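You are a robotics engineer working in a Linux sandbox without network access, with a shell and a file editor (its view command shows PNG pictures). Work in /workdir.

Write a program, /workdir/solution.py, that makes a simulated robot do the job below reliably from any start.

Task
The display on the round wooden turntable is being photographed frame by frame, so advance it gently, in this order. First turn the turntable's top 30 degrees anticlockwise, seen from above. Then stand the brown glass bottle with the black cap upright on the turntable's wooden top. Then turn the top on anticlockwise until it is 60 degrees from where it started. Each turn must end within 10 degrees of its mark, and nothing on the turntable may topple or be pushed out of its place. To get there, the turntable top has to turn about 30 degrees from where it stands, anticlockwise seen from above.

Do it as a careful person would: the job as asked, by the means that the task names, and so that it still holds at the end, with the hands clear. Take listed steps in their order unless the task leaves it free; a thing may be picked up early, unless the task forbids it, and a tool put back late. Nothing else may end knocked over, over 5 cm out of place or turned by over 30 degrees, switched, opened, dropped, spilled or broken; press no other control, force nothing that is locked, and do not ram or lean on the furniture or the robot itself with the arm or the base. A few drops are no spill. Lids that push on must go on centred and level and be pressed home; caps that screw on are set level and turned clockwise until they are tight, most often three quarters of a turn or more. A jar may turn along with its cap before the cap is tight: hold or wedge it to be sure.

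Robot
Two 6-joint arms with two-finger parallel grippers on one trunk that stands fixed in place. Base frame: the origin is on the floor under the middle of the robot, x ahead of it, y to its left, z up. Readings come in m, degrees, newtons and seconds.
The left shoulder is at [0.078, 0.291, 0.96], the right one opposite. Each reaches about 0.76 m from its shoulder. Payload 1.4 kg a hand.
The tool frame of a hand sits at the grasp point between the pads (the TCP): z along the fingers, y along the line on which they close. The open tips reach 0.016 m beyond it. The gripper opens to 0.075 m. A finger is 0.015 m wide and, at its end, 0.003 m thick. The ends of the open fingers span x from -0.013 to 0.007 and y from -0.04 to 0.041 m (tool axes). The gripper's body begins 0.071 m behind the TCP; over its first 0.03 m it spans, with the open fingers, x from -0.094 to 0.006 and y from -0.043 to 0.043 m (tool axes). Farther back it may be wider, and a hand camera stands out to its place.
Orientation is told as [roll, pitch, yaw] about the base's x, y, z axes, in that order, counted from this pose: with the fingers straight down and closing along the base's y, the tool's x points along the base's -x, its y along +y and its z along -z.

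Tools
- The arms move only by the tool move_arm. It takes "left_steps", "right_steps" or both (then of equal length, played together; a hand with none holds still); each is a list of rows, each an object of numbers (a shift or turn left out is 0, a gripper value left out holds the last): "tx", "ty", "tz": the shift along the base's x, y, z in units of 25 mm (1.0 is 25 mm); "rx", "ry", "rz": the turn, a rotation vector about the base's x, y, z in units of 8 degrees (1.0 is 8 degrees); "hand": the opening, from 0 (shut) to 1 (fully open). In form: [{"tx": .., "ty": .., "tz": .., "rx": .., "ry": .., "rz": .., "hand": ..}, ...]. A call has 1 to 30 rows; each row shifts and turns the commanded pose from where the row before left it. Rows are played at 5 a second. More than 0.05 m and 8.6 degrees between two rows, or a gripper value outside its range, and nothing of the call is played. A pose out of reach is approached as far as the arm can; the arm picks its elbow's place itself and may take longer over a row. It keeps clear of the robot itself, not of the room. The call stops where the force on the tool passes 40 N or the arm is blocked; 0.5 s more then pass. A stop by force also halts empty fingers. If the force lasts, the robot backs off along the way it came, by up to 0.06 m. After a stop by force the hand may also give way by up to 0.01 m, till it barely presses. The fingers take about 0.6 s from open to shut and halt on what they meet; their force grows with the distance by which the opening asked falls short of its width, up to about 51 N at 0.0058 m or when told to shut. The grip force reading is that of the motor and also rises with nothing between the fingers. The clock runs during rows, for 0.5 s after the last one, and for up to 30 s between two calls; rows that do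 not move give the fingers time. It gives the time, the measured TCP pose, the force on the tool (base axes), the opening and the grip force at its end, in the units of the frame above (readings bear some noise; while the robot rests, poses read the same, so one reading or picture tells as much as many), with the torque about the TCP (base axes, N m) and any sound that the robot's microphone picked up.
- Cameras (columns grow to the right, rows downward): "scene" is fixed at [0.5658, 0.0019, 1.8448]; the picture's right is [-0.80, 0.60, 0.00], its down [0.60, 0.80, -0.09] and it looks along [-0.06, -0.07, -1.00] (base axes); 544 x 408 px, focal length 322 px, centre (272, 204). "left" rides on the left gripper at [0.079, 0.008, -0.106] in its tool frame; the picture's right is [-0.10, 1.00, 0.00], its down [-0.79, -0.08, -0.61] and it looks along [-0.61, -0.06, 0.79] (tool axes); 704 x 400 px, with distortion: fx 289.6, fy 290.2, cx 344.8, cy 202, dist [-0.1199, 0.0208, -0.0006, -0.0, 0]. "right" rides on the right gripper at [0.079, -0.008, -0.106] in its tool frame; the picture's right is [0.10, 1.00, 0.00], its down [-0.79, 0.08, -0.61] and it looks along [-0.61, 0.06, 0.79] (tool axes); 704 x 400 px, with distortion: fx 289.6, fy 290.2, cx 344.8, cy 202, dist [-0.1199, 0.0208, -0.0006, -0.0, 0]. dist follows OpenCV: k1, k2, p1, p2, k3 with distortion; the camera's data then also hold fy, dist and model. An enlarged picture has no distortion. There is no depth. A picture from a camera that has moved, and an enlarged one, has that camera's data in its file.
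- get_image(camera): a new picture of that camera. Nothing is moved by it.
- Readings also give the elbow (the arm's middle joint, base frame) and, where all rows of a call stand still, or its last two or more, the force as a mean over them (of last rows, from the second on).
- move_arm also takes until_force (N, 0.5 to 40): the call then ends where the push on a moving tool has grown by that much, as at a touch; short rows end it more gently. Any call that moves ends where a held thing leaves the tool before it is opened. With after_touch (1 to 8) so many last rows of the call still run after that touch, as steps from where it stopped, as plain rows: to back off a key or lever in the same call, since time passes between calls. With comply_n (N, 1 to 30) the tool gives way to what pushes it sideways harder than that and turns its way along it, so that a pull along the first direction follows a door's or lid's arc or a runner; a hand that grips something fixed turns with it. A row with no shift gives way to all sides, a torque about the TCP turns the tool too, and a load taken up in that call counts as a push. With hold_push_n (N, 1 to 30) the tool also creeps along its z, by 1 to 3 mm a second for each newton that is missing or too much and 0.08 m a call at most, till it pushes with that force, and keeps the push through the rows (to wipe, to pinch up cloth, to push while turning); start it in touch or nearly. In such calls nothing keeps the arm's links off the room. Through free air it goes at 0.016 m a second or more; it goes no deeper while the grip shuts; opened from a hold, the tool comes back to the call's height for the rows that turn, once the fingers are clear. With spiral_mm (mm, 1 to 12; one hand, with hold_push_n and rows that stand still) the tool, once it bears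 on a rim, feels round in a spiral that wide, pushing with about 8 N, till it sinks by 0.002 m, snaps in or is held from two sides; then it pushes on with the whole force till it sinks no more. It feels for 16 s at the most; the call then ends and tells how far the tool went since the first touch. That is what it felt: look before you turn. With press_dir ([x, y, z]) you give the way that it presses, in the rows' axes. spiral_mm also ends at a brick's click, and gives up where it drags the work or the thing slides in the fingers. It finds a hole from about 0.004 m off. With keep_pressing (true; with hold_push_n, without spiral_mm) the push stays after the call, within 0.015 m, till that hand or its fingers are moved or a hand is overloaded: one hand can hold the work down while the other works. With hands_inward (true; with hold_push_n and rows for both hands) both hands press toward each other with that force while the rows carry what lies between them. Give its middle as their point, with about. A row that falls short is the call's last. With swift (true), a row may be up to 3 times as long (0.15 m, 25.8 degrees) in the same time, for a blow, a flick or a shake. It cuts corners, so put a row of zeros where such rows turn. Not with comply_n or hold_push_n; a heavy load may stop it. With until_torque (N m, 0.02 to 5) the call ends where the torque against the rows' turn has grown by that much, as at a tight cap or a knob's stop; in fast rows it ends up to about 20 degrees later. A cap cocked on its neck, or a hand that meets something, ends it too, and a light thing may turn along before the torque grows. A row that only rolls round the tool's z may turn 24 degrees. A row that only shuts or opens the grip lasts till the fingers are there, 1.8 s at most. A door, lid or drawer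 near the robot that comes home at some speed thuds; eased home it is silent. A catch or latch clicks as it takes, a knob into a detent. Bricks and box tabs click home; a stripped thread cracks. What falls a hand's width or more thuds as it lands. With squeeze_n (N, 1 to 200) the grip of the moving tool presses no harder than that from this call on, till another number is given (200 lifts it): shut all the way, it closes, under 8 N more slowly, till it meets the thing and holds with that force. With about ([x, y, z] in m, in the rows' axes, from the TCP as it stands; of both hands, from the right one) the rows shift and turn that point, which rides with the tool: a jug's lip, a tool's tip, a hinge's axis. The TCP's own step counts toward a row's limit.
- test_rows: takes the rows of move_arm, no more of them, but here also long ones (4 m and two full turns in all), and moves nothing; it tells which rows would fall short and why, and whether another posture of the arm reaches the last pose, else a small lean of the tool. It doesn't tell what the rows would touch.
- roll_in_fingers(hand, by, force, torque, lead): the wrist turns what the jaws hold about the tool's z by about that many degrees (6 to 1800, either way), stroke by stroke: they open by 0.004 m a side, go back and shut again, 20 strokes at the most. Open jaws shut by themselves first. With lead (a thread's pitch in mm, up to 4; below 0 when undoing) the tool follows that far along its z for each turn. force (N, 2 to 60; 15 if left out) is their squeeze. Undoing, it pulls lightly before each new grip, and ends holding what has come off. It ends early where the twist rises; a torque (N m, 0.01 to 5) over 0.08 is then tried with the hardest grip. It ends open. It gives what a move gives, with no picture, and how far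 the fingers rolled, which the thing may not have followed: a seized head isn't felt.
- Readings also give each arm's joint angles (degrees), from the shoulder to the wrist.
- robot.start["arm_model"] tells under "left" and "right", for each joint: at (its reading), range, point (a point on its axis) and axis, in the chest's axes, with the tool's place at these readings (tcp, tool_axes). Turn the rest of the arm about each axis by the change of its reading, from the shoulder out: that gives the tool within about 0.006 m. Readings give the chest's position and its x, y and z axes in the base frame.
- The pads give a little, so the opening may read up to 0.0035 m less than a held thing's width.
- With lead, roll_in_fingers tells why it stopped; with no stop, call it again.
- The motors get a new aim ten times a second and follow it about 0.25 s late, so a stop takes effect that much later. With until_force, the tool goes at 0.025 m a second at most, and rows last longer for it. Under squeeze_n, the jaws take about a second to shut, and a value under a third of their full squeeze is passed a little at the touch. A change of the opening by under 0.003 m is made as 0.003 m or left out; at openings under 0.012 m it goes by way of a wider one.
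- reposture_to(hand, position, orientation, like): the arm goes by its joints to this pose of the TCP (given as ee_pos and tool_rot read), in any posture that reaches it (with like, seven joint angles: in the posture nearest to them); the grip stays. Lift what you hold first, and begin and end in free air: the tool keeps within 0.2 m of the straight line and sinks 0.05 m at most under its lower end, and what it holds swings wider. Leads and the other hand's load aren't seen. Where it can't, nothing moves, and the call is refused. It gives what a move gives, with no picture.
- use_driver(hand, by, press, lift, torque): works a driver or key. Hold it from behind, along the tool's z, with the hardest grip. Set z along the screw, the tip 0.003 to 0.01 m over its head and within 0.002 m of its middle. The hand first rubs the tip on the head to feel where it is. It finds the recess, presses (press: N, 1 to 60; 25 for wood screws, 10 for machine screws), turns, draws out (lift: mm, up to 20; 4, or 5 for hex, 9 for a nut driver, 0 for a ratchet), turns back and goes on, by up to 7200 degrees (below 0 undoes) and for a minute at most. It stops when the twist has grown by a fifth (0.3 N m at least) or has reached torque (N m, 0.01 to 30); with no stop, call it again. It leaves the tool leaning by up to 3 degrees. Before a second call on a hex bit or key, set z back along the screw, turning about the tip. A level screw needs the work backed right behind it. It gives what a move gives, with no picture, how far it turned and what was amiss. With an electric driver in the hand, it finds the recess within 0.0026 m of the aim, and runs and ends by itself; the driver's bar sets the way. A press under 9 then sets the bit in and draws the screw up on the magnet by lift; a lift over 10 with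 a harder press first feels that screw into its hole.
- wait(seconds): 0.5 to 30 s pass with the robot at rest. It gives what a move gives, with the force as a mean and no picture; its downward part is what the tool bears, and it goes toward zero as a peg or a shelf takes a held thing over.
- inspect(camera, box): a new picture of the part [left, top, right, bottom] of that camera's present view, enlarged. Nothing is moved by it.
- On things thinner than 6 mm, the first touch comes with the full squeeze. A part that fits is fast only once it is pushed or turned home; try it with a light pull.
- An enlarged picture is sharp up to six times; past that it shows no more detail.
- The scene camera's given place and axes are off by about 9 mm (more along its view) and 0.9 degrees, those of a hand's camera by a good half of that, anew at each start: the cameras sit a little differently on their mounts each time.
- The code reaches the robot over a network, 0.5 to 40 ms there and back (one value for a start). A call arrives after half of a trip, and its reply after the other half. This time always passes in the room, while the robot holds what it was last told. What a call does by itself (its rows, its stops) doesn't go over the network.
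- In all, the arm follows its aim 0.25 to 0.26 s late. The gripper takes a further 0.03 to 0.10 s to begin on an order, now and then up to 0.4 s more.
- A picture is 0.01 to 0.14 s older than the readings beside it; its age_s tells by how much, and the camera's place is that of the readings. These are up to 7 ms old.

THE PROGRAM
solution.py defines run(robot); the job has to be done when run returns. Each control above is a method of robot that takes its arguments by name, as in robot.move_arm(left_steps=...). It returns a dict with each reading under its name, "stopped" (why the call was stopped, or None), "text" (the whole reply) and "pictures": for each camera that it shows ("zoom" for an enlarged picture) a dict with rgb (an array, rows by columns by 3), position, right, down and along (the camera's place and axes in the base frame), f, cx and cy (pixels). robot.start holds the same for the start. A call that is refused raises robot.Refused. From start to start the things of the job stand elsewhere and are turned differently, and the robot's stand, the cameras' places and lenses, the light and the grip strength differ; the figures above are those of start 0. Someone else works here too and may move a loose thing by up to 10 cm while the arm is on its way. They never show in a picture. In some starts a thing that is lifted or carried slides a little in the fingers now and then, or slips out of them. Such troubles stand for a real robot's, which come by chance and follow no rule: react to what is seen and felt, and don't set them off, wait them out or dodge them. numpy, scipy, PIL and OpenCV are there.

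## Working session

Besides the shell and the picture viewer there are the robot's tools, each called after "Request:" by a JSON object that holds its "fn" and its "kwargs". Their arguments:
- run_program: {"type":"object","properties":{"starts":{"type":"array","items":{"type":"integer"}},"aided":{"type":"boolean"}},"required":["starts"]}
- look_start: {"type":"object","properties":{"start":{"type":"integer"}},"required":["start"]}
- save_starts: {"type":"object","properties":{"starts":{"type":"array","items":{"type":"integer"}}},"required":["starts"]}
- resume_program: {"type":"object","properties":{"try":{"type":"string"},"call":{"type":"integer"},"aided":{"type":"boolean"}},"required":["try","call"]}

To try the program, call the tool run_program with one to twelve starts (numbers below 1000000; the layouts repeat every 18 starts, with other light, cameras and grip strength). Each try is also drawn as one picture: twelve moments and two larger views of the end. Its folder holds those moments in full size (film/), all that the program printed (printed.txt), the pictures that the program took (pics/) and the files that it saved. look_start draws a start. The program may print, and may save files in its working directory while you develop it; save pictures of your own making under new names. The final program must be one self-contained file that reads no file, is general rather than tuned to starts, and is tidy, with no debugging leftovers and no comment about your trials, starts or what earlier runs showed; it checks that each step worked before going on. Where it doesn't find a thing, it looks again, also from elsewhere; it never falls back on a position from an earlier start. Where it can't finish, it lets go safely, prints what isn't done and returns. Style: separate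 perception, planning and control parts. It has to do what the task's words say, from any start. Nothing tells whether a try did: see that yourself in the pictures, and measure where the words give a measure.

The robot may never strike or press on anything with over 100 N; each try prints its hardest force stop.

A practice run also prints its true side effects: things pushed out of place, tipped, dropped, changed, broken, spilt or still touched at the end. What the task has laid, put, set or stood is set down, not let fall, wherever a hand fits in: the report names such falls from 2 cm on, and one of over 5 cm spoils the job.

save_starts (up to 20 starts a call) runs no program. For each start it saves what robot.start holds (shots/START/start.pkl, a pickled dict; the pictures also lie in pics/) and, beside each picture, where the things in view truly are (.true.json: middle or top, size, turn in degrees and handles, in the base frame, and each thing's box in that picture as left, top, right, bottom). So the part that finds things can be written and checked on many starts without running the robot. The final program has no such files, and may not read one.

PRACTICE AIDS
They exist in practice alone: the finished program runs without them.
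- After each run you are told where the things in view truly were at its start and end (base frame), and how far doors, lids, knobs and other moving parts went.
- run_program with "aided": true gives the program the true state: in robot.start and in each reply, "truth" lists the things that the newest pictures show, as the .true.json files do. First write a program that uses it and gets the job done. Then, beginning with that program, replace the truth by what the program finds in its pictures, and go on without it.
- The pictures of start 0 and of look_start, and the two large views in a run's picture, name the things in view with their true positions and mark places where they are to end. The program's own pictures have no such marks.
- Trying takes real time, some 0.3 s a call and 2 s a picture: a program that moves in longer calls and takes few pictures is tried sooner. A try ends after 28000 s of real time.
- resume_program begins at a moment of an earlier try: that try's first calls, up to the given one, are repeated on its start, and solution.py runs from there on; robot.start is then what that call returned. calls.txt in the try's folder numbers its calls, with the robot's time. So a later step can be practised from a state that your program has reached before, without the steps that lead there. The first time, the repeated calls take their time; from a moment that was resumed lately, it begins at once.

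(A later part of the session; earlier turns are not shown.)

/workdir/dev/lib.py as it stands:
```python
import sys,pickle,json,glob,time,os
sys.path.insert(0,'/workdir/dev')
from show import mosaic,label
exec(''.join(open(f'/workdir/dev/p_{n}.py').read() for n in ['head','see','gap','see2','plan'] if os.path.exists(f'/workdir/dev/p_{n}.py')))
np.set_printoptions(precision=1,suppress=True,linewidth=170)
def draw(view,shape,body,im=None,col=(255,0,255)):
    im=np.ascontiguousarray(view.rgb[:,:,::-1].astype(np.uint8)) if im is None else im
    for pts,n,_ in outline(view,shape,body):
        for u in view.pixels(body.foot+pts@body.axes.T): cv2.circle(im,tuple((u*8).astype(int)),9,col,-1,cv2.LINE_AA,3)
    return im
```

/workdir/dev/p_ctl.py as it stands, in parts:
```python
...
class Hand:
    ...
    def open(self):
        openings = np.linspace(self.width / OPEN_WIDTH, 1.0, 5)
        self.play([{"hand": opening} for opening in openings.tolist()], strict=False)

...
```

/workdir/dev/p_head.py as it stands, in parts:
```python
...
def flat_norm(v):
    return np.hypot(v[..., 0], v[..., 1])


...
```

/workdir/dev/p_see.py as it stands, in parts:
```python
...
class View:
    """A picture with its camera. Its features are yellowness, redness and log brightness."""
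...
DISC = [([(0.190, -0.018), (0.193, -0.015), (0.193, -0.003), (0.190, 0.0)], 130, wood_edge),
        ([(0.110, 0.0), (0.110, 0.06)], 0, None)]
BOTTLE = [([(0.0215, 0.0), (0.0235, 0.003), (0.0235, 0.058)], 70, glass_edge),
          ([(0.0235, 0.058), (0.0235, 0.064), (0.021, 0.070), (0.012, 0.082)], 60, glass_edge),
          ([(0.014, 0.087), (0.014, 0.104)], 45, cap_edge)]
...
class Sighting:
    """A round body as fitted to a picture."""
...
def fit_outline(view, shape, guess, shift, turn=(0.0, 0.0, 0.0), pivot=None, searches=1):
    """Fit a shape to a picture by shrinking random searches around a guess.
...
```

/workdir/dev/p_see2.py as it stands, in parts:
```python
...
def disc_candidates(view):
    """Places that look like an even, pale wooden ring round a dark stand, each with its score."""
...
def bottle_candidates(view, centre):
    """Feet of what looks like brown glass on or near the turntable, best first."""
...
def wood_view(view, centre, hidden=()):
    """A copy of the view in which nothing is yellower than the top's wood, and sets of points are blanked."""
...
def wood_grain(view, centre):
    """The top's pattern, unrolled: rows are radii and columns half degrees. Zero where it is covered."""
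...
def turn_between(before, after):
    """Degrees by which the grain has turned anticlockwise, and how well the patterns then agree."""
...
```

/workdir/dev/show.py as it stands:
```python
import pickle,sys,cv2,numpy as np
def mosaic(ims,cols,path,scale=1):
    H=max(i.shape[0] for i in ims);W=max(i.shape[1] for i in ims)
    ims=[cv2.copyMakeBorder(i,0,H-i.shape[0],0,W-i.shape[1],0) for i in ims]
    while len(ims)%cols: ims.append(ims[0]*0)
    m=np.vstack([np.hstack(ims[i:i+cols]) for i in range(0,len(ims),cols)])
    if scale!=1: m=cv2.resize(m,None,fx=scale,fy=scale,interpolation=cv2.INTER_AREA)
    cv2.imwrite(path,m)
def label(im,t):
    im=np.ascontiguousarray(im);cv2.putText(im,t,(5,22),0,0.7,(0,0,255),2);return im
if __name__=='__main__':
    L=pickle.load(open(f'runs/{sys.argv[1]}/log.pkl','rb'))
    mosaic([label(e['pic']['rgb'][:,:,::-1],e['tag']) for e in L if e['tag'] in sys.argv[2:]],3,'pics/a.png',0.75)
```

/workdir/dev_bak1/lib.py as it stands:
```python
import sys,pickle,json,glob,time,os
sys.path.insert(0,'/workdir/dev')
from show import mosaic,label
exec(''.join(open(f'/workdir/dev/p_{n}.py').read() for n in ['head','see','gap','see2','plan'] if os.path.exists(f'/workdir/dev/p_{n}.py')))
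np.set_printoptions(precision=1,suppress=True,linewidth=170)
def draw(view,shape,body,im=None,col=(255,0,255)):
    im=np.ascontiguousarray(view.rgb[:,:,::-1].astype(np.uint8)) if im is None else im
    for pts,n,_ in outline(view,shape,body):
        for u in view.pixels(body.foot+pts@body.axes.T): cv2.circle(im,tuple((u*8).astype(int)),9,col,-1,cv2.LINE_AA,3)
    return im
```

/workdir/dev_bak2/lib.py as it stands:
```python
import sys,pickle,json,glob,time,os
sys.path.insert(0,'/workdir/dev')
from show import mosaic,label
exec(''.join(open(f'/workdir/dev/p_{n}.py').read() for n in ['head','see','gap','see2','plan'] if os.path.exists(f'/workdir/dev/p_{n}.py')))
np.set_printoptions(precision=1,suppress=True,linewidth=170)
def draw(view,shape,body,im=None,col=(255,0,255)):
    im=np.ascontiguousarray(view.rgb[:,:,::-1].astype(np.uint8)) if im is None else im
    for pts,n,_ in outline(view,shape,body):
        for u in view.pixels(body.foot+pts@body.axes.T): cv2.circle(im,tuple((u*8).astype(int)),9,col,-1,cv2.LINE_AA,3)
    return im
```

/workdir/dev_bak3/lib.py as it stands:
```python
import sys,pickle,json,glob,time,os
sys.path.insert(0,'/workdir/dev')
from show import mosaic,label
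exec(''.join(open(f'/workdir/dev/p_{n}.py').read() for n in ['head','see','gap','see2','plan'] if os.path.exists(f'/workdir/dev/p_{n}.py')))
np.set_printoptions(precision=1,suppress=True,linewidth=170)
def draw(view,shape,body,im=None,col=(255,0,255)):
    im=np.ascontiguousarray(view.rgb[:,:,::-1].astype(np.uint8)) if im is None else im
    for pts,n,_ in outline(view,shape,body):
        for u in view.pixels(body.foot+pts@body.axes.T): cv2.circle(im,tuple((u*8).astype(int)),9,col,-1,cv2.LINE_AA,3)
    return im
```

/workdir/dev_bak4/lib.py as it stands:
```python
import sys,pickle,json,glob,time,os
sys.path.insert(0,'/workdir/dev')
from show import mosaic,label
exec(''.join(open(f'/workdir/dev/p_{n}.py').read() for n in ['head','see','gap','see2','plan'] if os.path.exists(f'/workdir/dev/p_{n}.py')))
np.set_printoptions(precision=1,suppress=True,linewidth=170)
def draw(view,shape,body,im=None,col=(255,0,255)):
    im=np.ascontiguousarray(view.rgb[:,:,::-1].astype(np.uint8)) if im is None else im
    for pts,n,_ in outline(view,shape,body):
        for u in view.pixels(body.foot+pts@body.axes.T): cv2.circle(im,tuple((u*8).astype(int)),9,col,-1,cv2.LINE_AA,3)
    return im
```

Request:
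{"fn": "run_program", "kwargs": {"starts": [144,199,146,147,148,149]}}

```text
start 144: the program ran to its end; ended at 134 s after 76 calls; force stops 0; side effects: none; picture: runs/045_start144/film.png
truly, at the start (base frame, m): turntable top middle [0.712, -0.069, 0.767], turned to 155.0 degrees (shut 0.0, open 360.0); lemon fragrance bottle middle [0.469, 0.062, 0.79], turned 158.0 degrees; fragrance bottle cap middle [0.469, 0.062, 0.836], turned 158.0 degrees; probe cover middle [0.459, 0.349, 0.942], turned 170.0 degrees; glass measuring jug middle [0.468, 0.263, 0.811], turned -14.0 degrees; number two thermometer middle [0.478, 0.287, 0.852], turned 170.0 degrees; dropper cap middle [0.614, -0.06, 0.855], turned -67.0 degrees; number two cork trivet middle [0.496, 0.271, 0.745], turned -80.0 degrees; number four scale tare button middle [0.389, -0.373, 0.761], slid to -0.0 (shut 0.0, open 0.001); dye bottle middle [0.614, -0.06, 0.82], turned -67.0 degrees; number two scale power button middle [0.378, 0.419, 0.761], slid to -0.0 (shut 0.0, open 0.001); dropper cap middle [0.675, -0.15, 0.855], turned -39.0 degrees; dropper cap middle [0.659, 0.034, 0.855], turned -130.0 degrees; number four scale power button middle [0.389, -0.438, 0.761], slid to -0.0 (shut 0.0, open 0.001); number four scale middle [0.457, -0.405, 0.75], turned -90.0 degrees; laminated work mat middle [0.492, 0.37, 0.74], turned -90.0 degrees
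truly, at the end (base frame, m): turntable top middle [0.712, -0.069, 0.767], turned to 216.6 degrees (shut 0.0, open 360.0); lemon fragrance bottle middle [0.57, -0.14, 0.826], turned 175.0 degrees; number four scale power button middle [0.389, -0.438, 0.761], slid to -0.0 (shut 0.0, open 0.001); probe cover middle [0.459, 0.349, 0.942], turned 170.0 degrees; number two scale tare button middle [0.38, 0.484, 0.761], slid to -0.0 (shut 0.0, open 0.001); checked cloth middle [0.219, -0.565, 0.682], its own corners [[0.302, -0.698, 0.587], [0.294, -0.422, 0.589], [0.199, -0.444, 0.552], [0.214, -0.696, 0.557]], 24% lying open; number two scale power button middle [0.378, 0.419, 0.761], slid to -0.0 (shut 0.0, open 0.001); number four scale tare button middle [0.389, -0.373, 0.761], slid to -0.0 (shut 0.0, open 0.001); rose candle middle [0.385, 0.655, 0.786], turned -155.0 degrees; number four thermometer middle [0.495, -0.614, 0.851], turned -38.0 degrees; glass measuring jug middle [0.46, -0.611, 0.811], turned 54.0 degrees; number four scale middle [0.457, -0.405, 0.75], turned -90.0 degrees; number two scale middle [0.447, 0.449, 0.75], turned -92.0 degrees; laminated work mat middle [0.475, -0.493, 0.74], turned -91.0 degrees; probe cover middle [0.546, -0.653, 0.941], turned -38.0 degrees; number four cork trivet middle [0.478, -0.585, 0.745], turned 20.0 degrees
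truly, parts that move: turntable top turns from 0 (shut) to 360 (open) degrees: 155 at the start, 155 to 216.6 on the way, 216.6 at the end; number four scale tare button slides from 0 (shut) to 1 (open) mm: -0 at the start, -0 to -0 on the way, -0 at the end; number two scale power button slides from 0 (shut) to 1 (open) mm: -0 at the start, -0 to -0 on the way, -0 at the end; number four scale power button slides from 0 (shut) to 1 (open) mm: -0 at the start, -0 to -0 on the way, -0 at the end; number two scale tare button slides from 0 (shut) to 1 (open) mm: -0 at the start, -0 to -0 on the way, -0 at the end; spray trigger turns from 0 (shut) to 22 (open) degrees: -0 at the start, -0 to -0 on the way, -0 at the end
Done: the top stands at 62.0 degrees with the bottle on it.

start 199: the program ran to its end; ended at 126 s after 81 calls; force stops 0; side effects: none; picture: runs/045_start199/film.png
truly, at the start (base frame, m): turntable top middle [0.455, -0.481, 0.767], turned to 155.0 degrees (shut 0.0, open 360.0); lemon fragrance bottle middle [0.231, -0.344, 0.79], turned -110.0 degrees; wooden turntable top [0.455, -0.481, 0.776], turned -70.0 degrees; fragrance bottle cap middle [0.231, -0.344, 0.836], turned -110.0 degrees; dropper cap middle [0.392, -0.405, 0.855], turned -112.0 degrees; dye bottle middle [0.392, -0.405, 0.82], turned -112.0 degrees; dropper cap middle [0.371, -0.513, 0.855], turned -84.0 degrees; dropper cap middle [0.49, -0.371, 0.855], turned -175.0 degrees; wax succulent middle [0.434, -0.444, 0.819], turned -161.0 degrees; wax leaf middle [0.413, -0.466, 0.815], turned 100.0 degrees; wax succulent middle [0.456, -0.43, 0.819], turned 132.0 degrees; wax succulent middle [0.43, -0.465, 0.817], turned -95.0 degrees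; wax succulent middle [0.421, -0.485, 0.817], turned -28.0 degrees; wax succulent middle [0.461, -0.456, 0.821], turned -70.0 degrees; dye bottle middle [0.371, -0.513, 0.82], turned -84.0 degrees; dye bottle middle [0.49, -0.371, 0.82], turned -175.0 degrees
truly, at the end (base frame, m): turntable top middle [0.455, -0.481, 0.767], turned to 213.3 degrees (shut 0.0, open 360.0); lemon fragrance bottle middle [0.332, -0.576, 0.826], turned 130.0 degrees; wooden turntable top [0.455, -0.481, 0.776], turned -12.0 degrees; spray trigger middle [0.253, -0.669, 0.936], turned to -0.0 degrees (shut 0.0, open 22.0); spray head middle [0.221, -0.686, 0.864], turned 118.0 degrees; fragrance bottle cap middle [0.332, -0.576, 0.872], turned 130.0 degrees; dropper cap middle [0.357, -0.495, 0.855], turned -54.0 degrees; dropper cap middle [0.38, -0.393, 0.855], turned -117.0 degrees; dye bottle middle [0.357, -0.495, 0.82], turned -54.0 degrees; plastic beaker middle [0.129, -0.615, 0.772], turned -40.0 degrees; dye bottle middle [0.38, -0.393, 0.82], turned -117.0 degrees; wax succulent middle [0.412, -0.48, 0.819], turned -103.0 degrees; spray bottle middle [0.216, -0.689, 0.809], turned 118.0 degrees; wax succulent middle [0.412, -0.453, 0.819], turned -170.0 degrees; number four scale tare button middle [0.012, -0.468, 0.761], slid to -0.0 (shut 0.0, open 0.001); number four scale middle [0.037, -0.539, 0.75], turned -135.0 degrees
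truly, parts that move: turntable top turns from 0 (shut) to 360 (open) degrees: 155 at the start, 152.9 to 215 on the way, 213.3 at the end; spray trigger turns from 0 (shut) to 22 (open) degrees: -0 at the start, -0 to -0 on the way, -0 at the end; number four scale tare button slides from 0 (shut) to 1 (open) mm: -0 at the start, -0 to -0 on the way, -0 at the end
Done: the top stands at 58.5 degrees with the bottle on it.

start 146: the program ran to its end; ended at 136 s after 84 calls; force stops 0; side effects: none; picture: runs/045_start146/film.png
truly, at the start (base frame, m): turntable top middle [0.712, -0.069, 0.767], turned to 155.0 degrees (shut 0.0, open 360.0); lemon fragrance bottle middle [0.457, -0.021, 0.79], turned 130.0 degrees; fragrance bottle cap middle [0.457, -0.021, 0.836], turned 130.0 degrees; probe cover middle [0.459, 0.349, 0.942], turned 170.0 degrees; candle wick middle [0.473, 0.26, 0.805], turned 112.0 degrees; glass measuring jug middle [0.468, 0.264, 0.811], turned -14.0 degrees; number two thermometer middle [0.478, 0.287, 0.852], turned 170.0 degrees; number four scale tare button middle [0.39, -0.373, 0.761], slid to -0.0 (shut 0.0, open 0.001); dropper cap middle [0.614, -0.059, 0.855], turned -67.0 degrees; dye bottle middle [0.614, -0.059, 0.82], turned -67.0 degrees; number two cork trivet middle [0.496, 0.271, 0.745], turned -80.0 degrees; number four scale power button middle [0.39, -0.438, 0.761], slid to -0.0 (shut 0.0, open 0.001); number four scale middle [0.458, -0.405, 0.75], turned -90.0 degrees; dropper cap middle [0.675, -0.15, 0.855], turned -39.0 degrees; number two scale power button middle [0.378, 0.419, 0.761], slid to -0.0 (shut 0.0, open 0.001); wax leaf middle [0.671, -0.088, 0.815], turned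 145.0 degrees
truly, at the end (base frame, m): turntable top middle [0.712, -0.069, 0.767], turned to 214.5 degrees (shut 0.0, open 360.0); lemon fragrance bottle middle [0.574, -0.132, 0.826], turned 139.0 degrees; probe cover middle [0.459, 0.349, 0.942], turned 170.0 degrees; number two scale tare button middle [0.379, 0.484, 0.761], slid to -0.0 (shut 0.0, open 0.001); number two scale power button middle [0.378, 0.419, 0.761], slid to -0.0 (shut 0.0, open 0.001); number four scale power button middle [0.39, -0.438, 0.761], slid to -0.0 (shut 0.0, open 0.001); checked cloth middle [0.219, -0.565, 0.682], its own corners [[0.302, -0.698, 0.587], [0.294, -0.422, 0.589], [0.199, -0.444, 0.552], [0.214, -0.696, 0.557]], 24% lying open; rose candle middle [0.385, 0.655, 0.786], turned -155.0 degrees; number four scale tare button middle [0.39, -0.373, 0.761], slid to -0.0 (shut 0.0, open 0.001); number four thermometer middle [0.496, -0.613, 0.851], turned -38.0 degrees; number two scale middle [0.447, 0.45, 0.75], turned -91.0 degrees; glass measuring jug middle [0.461, -0.611, 0.811], turned 54.0 degrees; candle wick middle [0.466, -0.602, 0.798], turned 123.0 degrees; number four scale middle [0.458, -0.405, 0.75], turned -90.0 degrees; tealight middle [0.45, 0.63, 0.751], turned -180.0 degrees; probe cover middle [0.547, -0.653, 0.941], turned -38.0 degrees
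truly, parts that move: turntable top turns from 0 (shut) to 360 (open) degrees: 155 at the start, 155 to 214.6 on the way, 214.5 at the end; number four scale tare button slides from 0 (shut) to 1 (open) mm: -0 at the start, -0 to -0 on the way, -0 at the end; number four scale power button slides from 0 (shut) to 1 (open) mm: -0 at the start, -0 to -0 on the way, -0 at the end; number two scale power button slides from 0 (shut) to 1 (open) mm: -0 at the start, -0 to -0 on the way, -0 at the end; number two scale tare button slides from 0 (shut) to 1 (open) mm: -0 at the start, -0 to -0 on the way, -0 at the end; spray trigger turns from 0 (shut) to 22 (open) degrees: -0 at the start, -0 to -0 on the way, -0 at the end
Done: the top stands at 59.5 degrees with the bottle on it.

start 147: the program ran to its end; ended at 133 s after 77 calls; force stops 0; side effects: none; picture: runs/045_start147/film.png
truly, at the start (base frame, m): turntable top middle [0.712, -0.019, 0.767], turned to 155.0 degrees (shut 0.0, open 360.0); lemon fragrance bottle middle [0.481, 0.036, 0.79], turned 35.0 degrees; wooden turntable top [0.712, -0.019, 0.776], turned -25.0 degrees; fragrance bottle cap middle [0.481, 0.036, 0.836], turned 35.0 degrees; probe cover middle [0.459, 0.399, 0.942], turned 170.0 degrees; candle wick middle [0.473, 0.31, 0.805], turned 112.0 degrees; number two thermometer middle [0.478, 0.337, 0.852], turned 170.0 degrees; glass measuring jug middle [0.468, 0.313, 0.811], turned -14.0 degrees; number four scale tare button middle [0.389, -0.323, 0.761], slid to -0.0 (shut 0.0, open 0.001); number two cork trivet middle [0.496, 0.321, 0.745], turned -80.0 degrees; dropper cap middle [0.614, -0.01, 0.855], turned -67.0 degrees; dropper cap middle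 [0.659, 0.084, 0.855], turned -130.0 degrees; dye bottle middle [0.614, -0.01, 0.82], turned -67.0 degrees; number four scale power button middle [0.389, -0.388, 0.761], slid to -0.0 (shut 0.0, open 0.001); dye bottle middle [0.659, 0.084, 0.82], turned -130.0 degrees; number two scale power button middle [0.378, 0.469, 0.761], slid to -0.0 (shut 0.0, open 0.001)
truly, at the end (base frame, m): turntable top middle [0.712, -0.019, 0.767], turned to 212.8 degrees (shut 0.0, open 360.0); lemon fragrance bottle middle [0.57, -0.081, 0.826], turned 37.0 degrees; number two scale power button middle [0.378, 0.469, 0.761], slid to -0.0 (shut 0.0, open 0.001); checked cloth middle [0.219, -0.515, 0.682], its own corners [[0.302, -0.648, 0.587], [0.294, -0.372, 0.589], [0.199, -0.394, 0.552], [0.214, -0.646, 0.557]], 24% lying open; number four scale power button middle [0.389, -0.388, 0.761], slid to -0.0 (shut 0.0, open 0.001); number four thermometer middle [0.495, -0.564, 0.851], turned -38.0 degrees; glass measuring jug middle [0.46, -0.561, 0.811], turned 54.0 degrees; number two scale middle [0.447, 0.499, 0.75], turned -92.0 degrees; candle wick middle [0.465, -0.552, 0.798], turned 123.0 degrees; probe cover middle [0.546, -0.603, 0.941], turned -38.0 degrees; glass measuring jug middle [0.468, 0.313, 0.811], turned -14.0 degrees; candle wick middle [0.473, 0.31, 0.805], turned 112.0 degrees; number two thermometer middle [0.478, 0.337, 0.852], turned 170.0 degrees; number four cork trivet middle [0.478, -0.535, 0.745], turned 20.0 degrees; laminated work mat middle [0.475, -0.443, 0.74], turned -91.0 degrees; laminated work mat middle [0.492, 0.42, 0.74], turned -90.0 degrees
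truly, parts that move: turntable top turns from 0 (shut) to 360 (open) degrees: 155 at the start, 155 to 212.8 on the way, 212.8 at the end; number four scale tare button slides from 0 (shut) to 1 (open) mm: -0 at the start, -0 to -0 on the way, -0 at the end; number four scale power button slides from 0 (shut) to 1 (open) mm: -0 at the start, -0 to -0 on the way, -0 at the end; number two scale power button slides from 0 (shut) to 1 (open) mm: -0 at the start, -0 to -0 on the way, -0 at the end; number two scale tare button slides from 0 (shut) to 1 (open) mm: -0 at the start, -0 to -0 on the way, -0 at the end; spray trigger turns from 0 (shut) to 22 (open) degrees: -0 at the start, -0 to -0 on the way, -0 at the end
Done: the top stands at 58.0 degrees with the bottle on it.

start 148: the program ran to its end; ended at 143 s after 84 calls; force stops 0; side effects: none; picture: runs/045_start148/film.png
truly, at the start (base frame, m): turntable top middle [0.762, -0.069, 0.767], turned to 155.0 degrees (shut 0.0, open 360.0); lemon fragrance bottle middle [0.458, 0.057, 0.79], turned -28.0 degrees; wooden turntable top [0.762, -0.069, 0.776], turned -25.0 degrees; fragrance bottle cap middle [0.458, 0.057, 0.836], turned -28.0 degrees; probe cover middle [0.509, 0.349, 0.942], turned 170.0 degrees; candle wick middle [0.523, 0.26, 0.805], turned 112.0 degrees; glass measuring jug middle [0.518, 0.263, 0.811], turned -14.0 degrees; number two thermometer middle [0.528, 0.287, 0.852], turned 170.0 degrees; number two scale power button middle [0.428, 0.419, 0.761], slid to -0.0 (shut 0.0, open 0.001); number four scale tare button middle [0.439, -0.373, 0.761], slid to -0.0 (shut 0.0, open 0.001); number two cork trivet middle [0.546, 0.271, 0.745], turned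 -80.0 degrees; dropper cap middle [0.664, -0.06, 0.855], turned -67.0 degrees; dye bottle middle [0.664, -0.06, 0.82], turned -67.0 degrees; laminated work mat middle [0.542, 0.37, 0.74], turned -90.0 degrees; number two scale tare button middle [0.43, 0.484, 0.761], slid to -0.0 (shut 0.0, open 0.001); number four scale power button middle [0.439, -0.438, 0.761], slid to -0.0 (shut 0.0, open 0.001)
truly, at the end (base frame, m): turntable top middle [0.762, -0.069, 0.767], turned to 216.3 degrees (shut 0.0, open 360.0); lemon fragrance bottle middle [0.721, -0.218, 0.826], turned 4.0 degrees; checked cloth middle [0.269, -0.565, 0.682], its own corners [[0.352, -0.698, 0.587], [0.344, -0.422, 0.589], [0.249, -0.444, 0.552], [0.264, -0.696, 0.557]], 24% lying open; number two scale tare button middle [0.43, 0.484, 0.761], slid to -0.0 (shut 0.0, open 0.001); number two scale power button middle [0.428, 0.419, 0.761], slid to -0.0 (shut 0.0, open 0.001); number four scale power button middle [0.439, -0.438, 0.761], slid to -0.0 (shut 0.0, open 0.001); number four scale tare button middle [0.439, -0.373, 0.761], slid to -0.0 (shut 0.0, open 0.001); rose candle middle [0.435, 0.655, 0.786], turned -155.0 degrees; number four thermometer middle [0.545, -0.614, 0.851], turned -38.0 degrees; glass measuring jug middle [0.51, -0.611, 0.811], turned 54.0 degrees; number two scale middle [0.497, 0.449, 0.75], turned -92.0 degrees; number four scale middle [0.507, -0.405, 0.75], turned -90.0 degrees
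truly, parts that move: turntable top turns from 0 (shut) to 360 (open) degrees: 155 at the start, 155 to 216.8 on the way, 216.3 at the end; number two scale power button slides from 0 (shut) to 1 (open) mm: -0 at the start, -0 to -0 on the way, -0 at the end; number four scale tare button slides from 0 (shut) to 1 (open) mm: -0 at the start, -0 to -0 on the way, -0 at the end; number two scale tare button slides from 0 (shut) to 1 (open) mm: -0 at the start, -0 to -0 on the way, -0 at the end; number four scale power button slides from 0 (shut) to 1 (open) mm: -0 at the start, -0 to -0 on the way, -0 at the end; spray trigger turns from 0 (shut) to 22 (open) degrees: -0 at the start, -0 to -0 on the way, -0 at the end
Done: the top stands at 61.0 degrees with the bottle on it.

start 149: the program ran to its end; ended at 214 s after 126 calls; force stops 0; side effects: none; picture: runs/045_start149/film.png
truly, at the start (base frame, m): turntable top middle [0.762, -0.019, 0.767], turned to 155.0 degrees (shut 0.0, open 360.0); lemon fragrance bottle middle [0.467, -0.072, 0.79], turned 74.0 degrees; wooden turntable top [0.762, -0.019, 0.776], turned -25.0 degrees; fragrance bottle cap middle [0.467, -0.072, 0.836], turned 74.0 degrees; candle wick middle [0.523, 0.31, 0.805], turned 112.0 degrees; glass measuring jug middle [0.518, 0.313, 0.811], turned -14.0 degrees; probe cover middle [0.509, 0.399, 0.942], turned 170.0 degrees; number two thermometer middle [0.528, 0.337, 0.852], turned 170.0 degrees; number two cork trivet middle [0.546, 0.321, 0.745], turned -80.0 degrees; number four scale tare button middle [0.439, -0.323, 0.761], slid to -0.0 (shut 0.0, open 0.001); number two scale power button middle [0.428, 0.469, 0.761], slid to -0.0 (shut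 0.0, open 0.001); number four scale power button middle [0.439, -0.388, 0.761], slid to -0.0 (shut 0.0, open 0.001); dropper cap middle [0.664, -0.01, 0.855], turned -67.0 degrees; laminated work mat middle [0.542, 0.42, 0.74], turned -90.0 degrees; dropper cap middle [0.709, 0.084, 0.855], turned -130.0 degrees; number four scale middle [0.507, -0.355, 0.75], turned -90.0 degrees
truly, at the end (base frame, m): turntable top middle [0.762, -0.019, 0.767], turned to 215.9 degrees (shut 0.0, open 360.0); lemon fragrance bottle middle [0.63, -0.091, 0.826], turned 95.0 degrees; checked cloth middle [0.269, -0.515, 0.682], its own corners [[0.352, -0.648, 0.587], [0.344, -0.372, 0.589], [0.249, -0.394, 0.552], [0.264, -0.646, 0.557]], 24% lying open; number four scale power button middle [0.439, -0.388, 0.761], slid to -0.0 (shut 0.0, open 0.001); number four scale tare button middle [0.439, -0.323, 0.761], slid to -0.0 (shut 0.0, open 0.001); number four thermometer middle [0.545, -0.564, 0.851], turned -38.0 degrees; glass measuring jug middle [0.51, -0.561, 0.811], turned 54.0 degrees; candle wick middle [0.515, -0.552, 0.798], turned 123.0 degrees; number two scale middle [0.497, 0.499, 0.75], turned -92.0 degrees
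truly, parts that move: turntable top turns from 0 (shut) to 360 (open) degrees: 155 at the start, 154.9 to 215.9 on the way, 215.9 at the end; number four scale tare button slides from 0 (shut) to 1 (open) mm: -0 at the start, -0 to -0 on the way, -0 at the end; number two scale power button slides from 0 (shut) to 1 (open) mm: -0 at the start, -0 to -0 on the way, -0 at the end; number four scale power button slides from 0 (shut) to 1 (open) mm: -0 at the start, -0 to -0 on the way, -0 at the end; number two scale tare button slides from 0 (shut) to 1 (open) mm: -0 at the start, -0 to -0 on the way, -0 at the end; spray trigger turns from 0 (shut) to 22 (open) degrees: -0 at the start, -0 to -0 on the way, -0 at the end
This step is begun anew: the right arm was stopped: stopped in row 9 (right hand): the held thing left the tool; the commanded pose is now the measured one
Done: the top stands at 60.5 degrees with the bottle on it.
```

```bash
cd /workdir; ls runs/045_start149/pics | head -20; cat runs/045_start149/pics/$(ls runs/045_start149/pics | grep zoom | grep json | head -1) | head -c 700; cmp solution.py final_v2.py && cmp solution.py runs/045_start149/solution.py && cmp solution.py runs/043_start132/solution.py && echo same
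```

```text
000_left.json
000_left.png
000_right.json
000_right.png
000_scene.json
000_scene.png
004_scene.json
004_scene.png
005_zoom.json
005_zoom.png
006_zoom.json
006_zoom.png
010_left.json
010_left.png
011_zoom.json
011_zoom.png
027_scene.json
027_scene.png
028_zoom.json
028_zoom.png
{"position": [0.6157, -0.2674, 1.7552], "right": [0.9864, 0.1644, 0.0], "down": [0.1565, -0.9392, -0.3056], "along": [-0.0502, 0.3014, -0.9522], "f": 866.2, "cx": 123.6, "cy": 139.1, "age_s": 0.048}same
```

View /workdir/runs/045_start149/film.png

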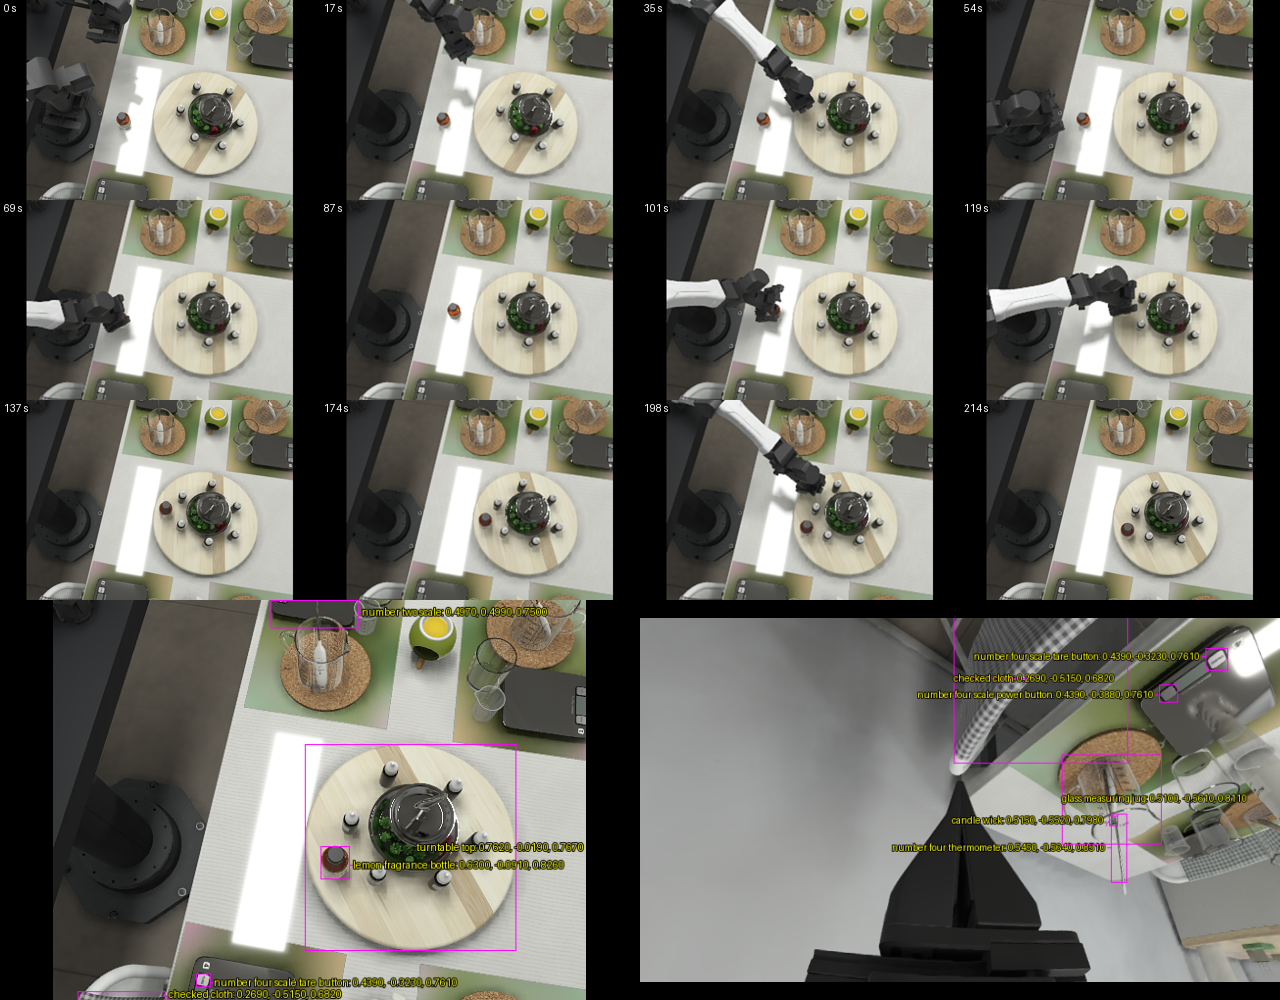

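```bash
cd /workdir; cat > dev/t35.py <<'E'
from lib import *
from PIL import Image
from multiprocessing import Pool
def pic(f):
    d=json.load(open(f[:-4]+'.json'));d['rgb']=np.array(Image.open(f).convert('RGB'));return View(d)
def work(r):
    o=[];first=disc=None
    for f in sorted(glob.glob(r+'/pics/*_scene.png'))[1:]:
        n=int(os.path.basename(f)[:3]);z=pic(f'{r}/pics/{n+1:03d}_zoom.png')
        g=disc or disc_candidates(pic(f))[0]
        disc=fit_outline(wood_view(z,g.foot),DISC,g,(0.015,)*3,searches=2)
        gr=wood_grain(z,disc.foot);first=gr if first is None else first
        on=max([b.score for b in (fit_outline(z,BOTTLE,Sighting(p),(0.012,0.012,0)) for p in bottle_candidates(z,disc.foot) if flat_norm(p-disc.foot)<0.19)],default=0)>0.45
        o.append('%.1f%s'%(turn_between(first,gr)[0],'B' if on else ''))
    return r.split('_')[-1]+' '+' '.join(o)
if __name__=='__main__': print('\n'.join(Pool(2).map(work,sorted(glob.glob('runs/04[345]_*')))))
E
python3 dev/t35.py
```

```text
start132 0.0 30.5 30.5 31.5B 58.0B
start133 0.0 32.0 31.5B 59.5B
start134 0.0 29.5 30.5B 59.0B
start135 0.0 27.0 27.0 26.5B 59.0B
start136 0.0 29.5 29.5B 62.0B
start137 0.0 31.5 31.5B 62.0B
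start138 0.0 29.0 29.5B 61.5B
start139 0.0 29.5 30.0B 58.5B
start140 0.0 32.0 33.0B 61.5B
start141 0.0 30.5 30.5B 61.5B
start142 0.0 28.5 29.5B 60.0B
start143 0.0 31.0 30.5B 62.5B
start144 0.0 30.0 29.5B 62.0B
start146 0.0 27.5 27.5B 59.5B
start147 0.0 32.5 32.0B 58.0B
start148 0.0 29.5 29.5B 61.0B
start149 0.0 31.5 31.5 31.5B 47.5B 60.5B
start199 0.0 28.0 28.5B 58.5B
```

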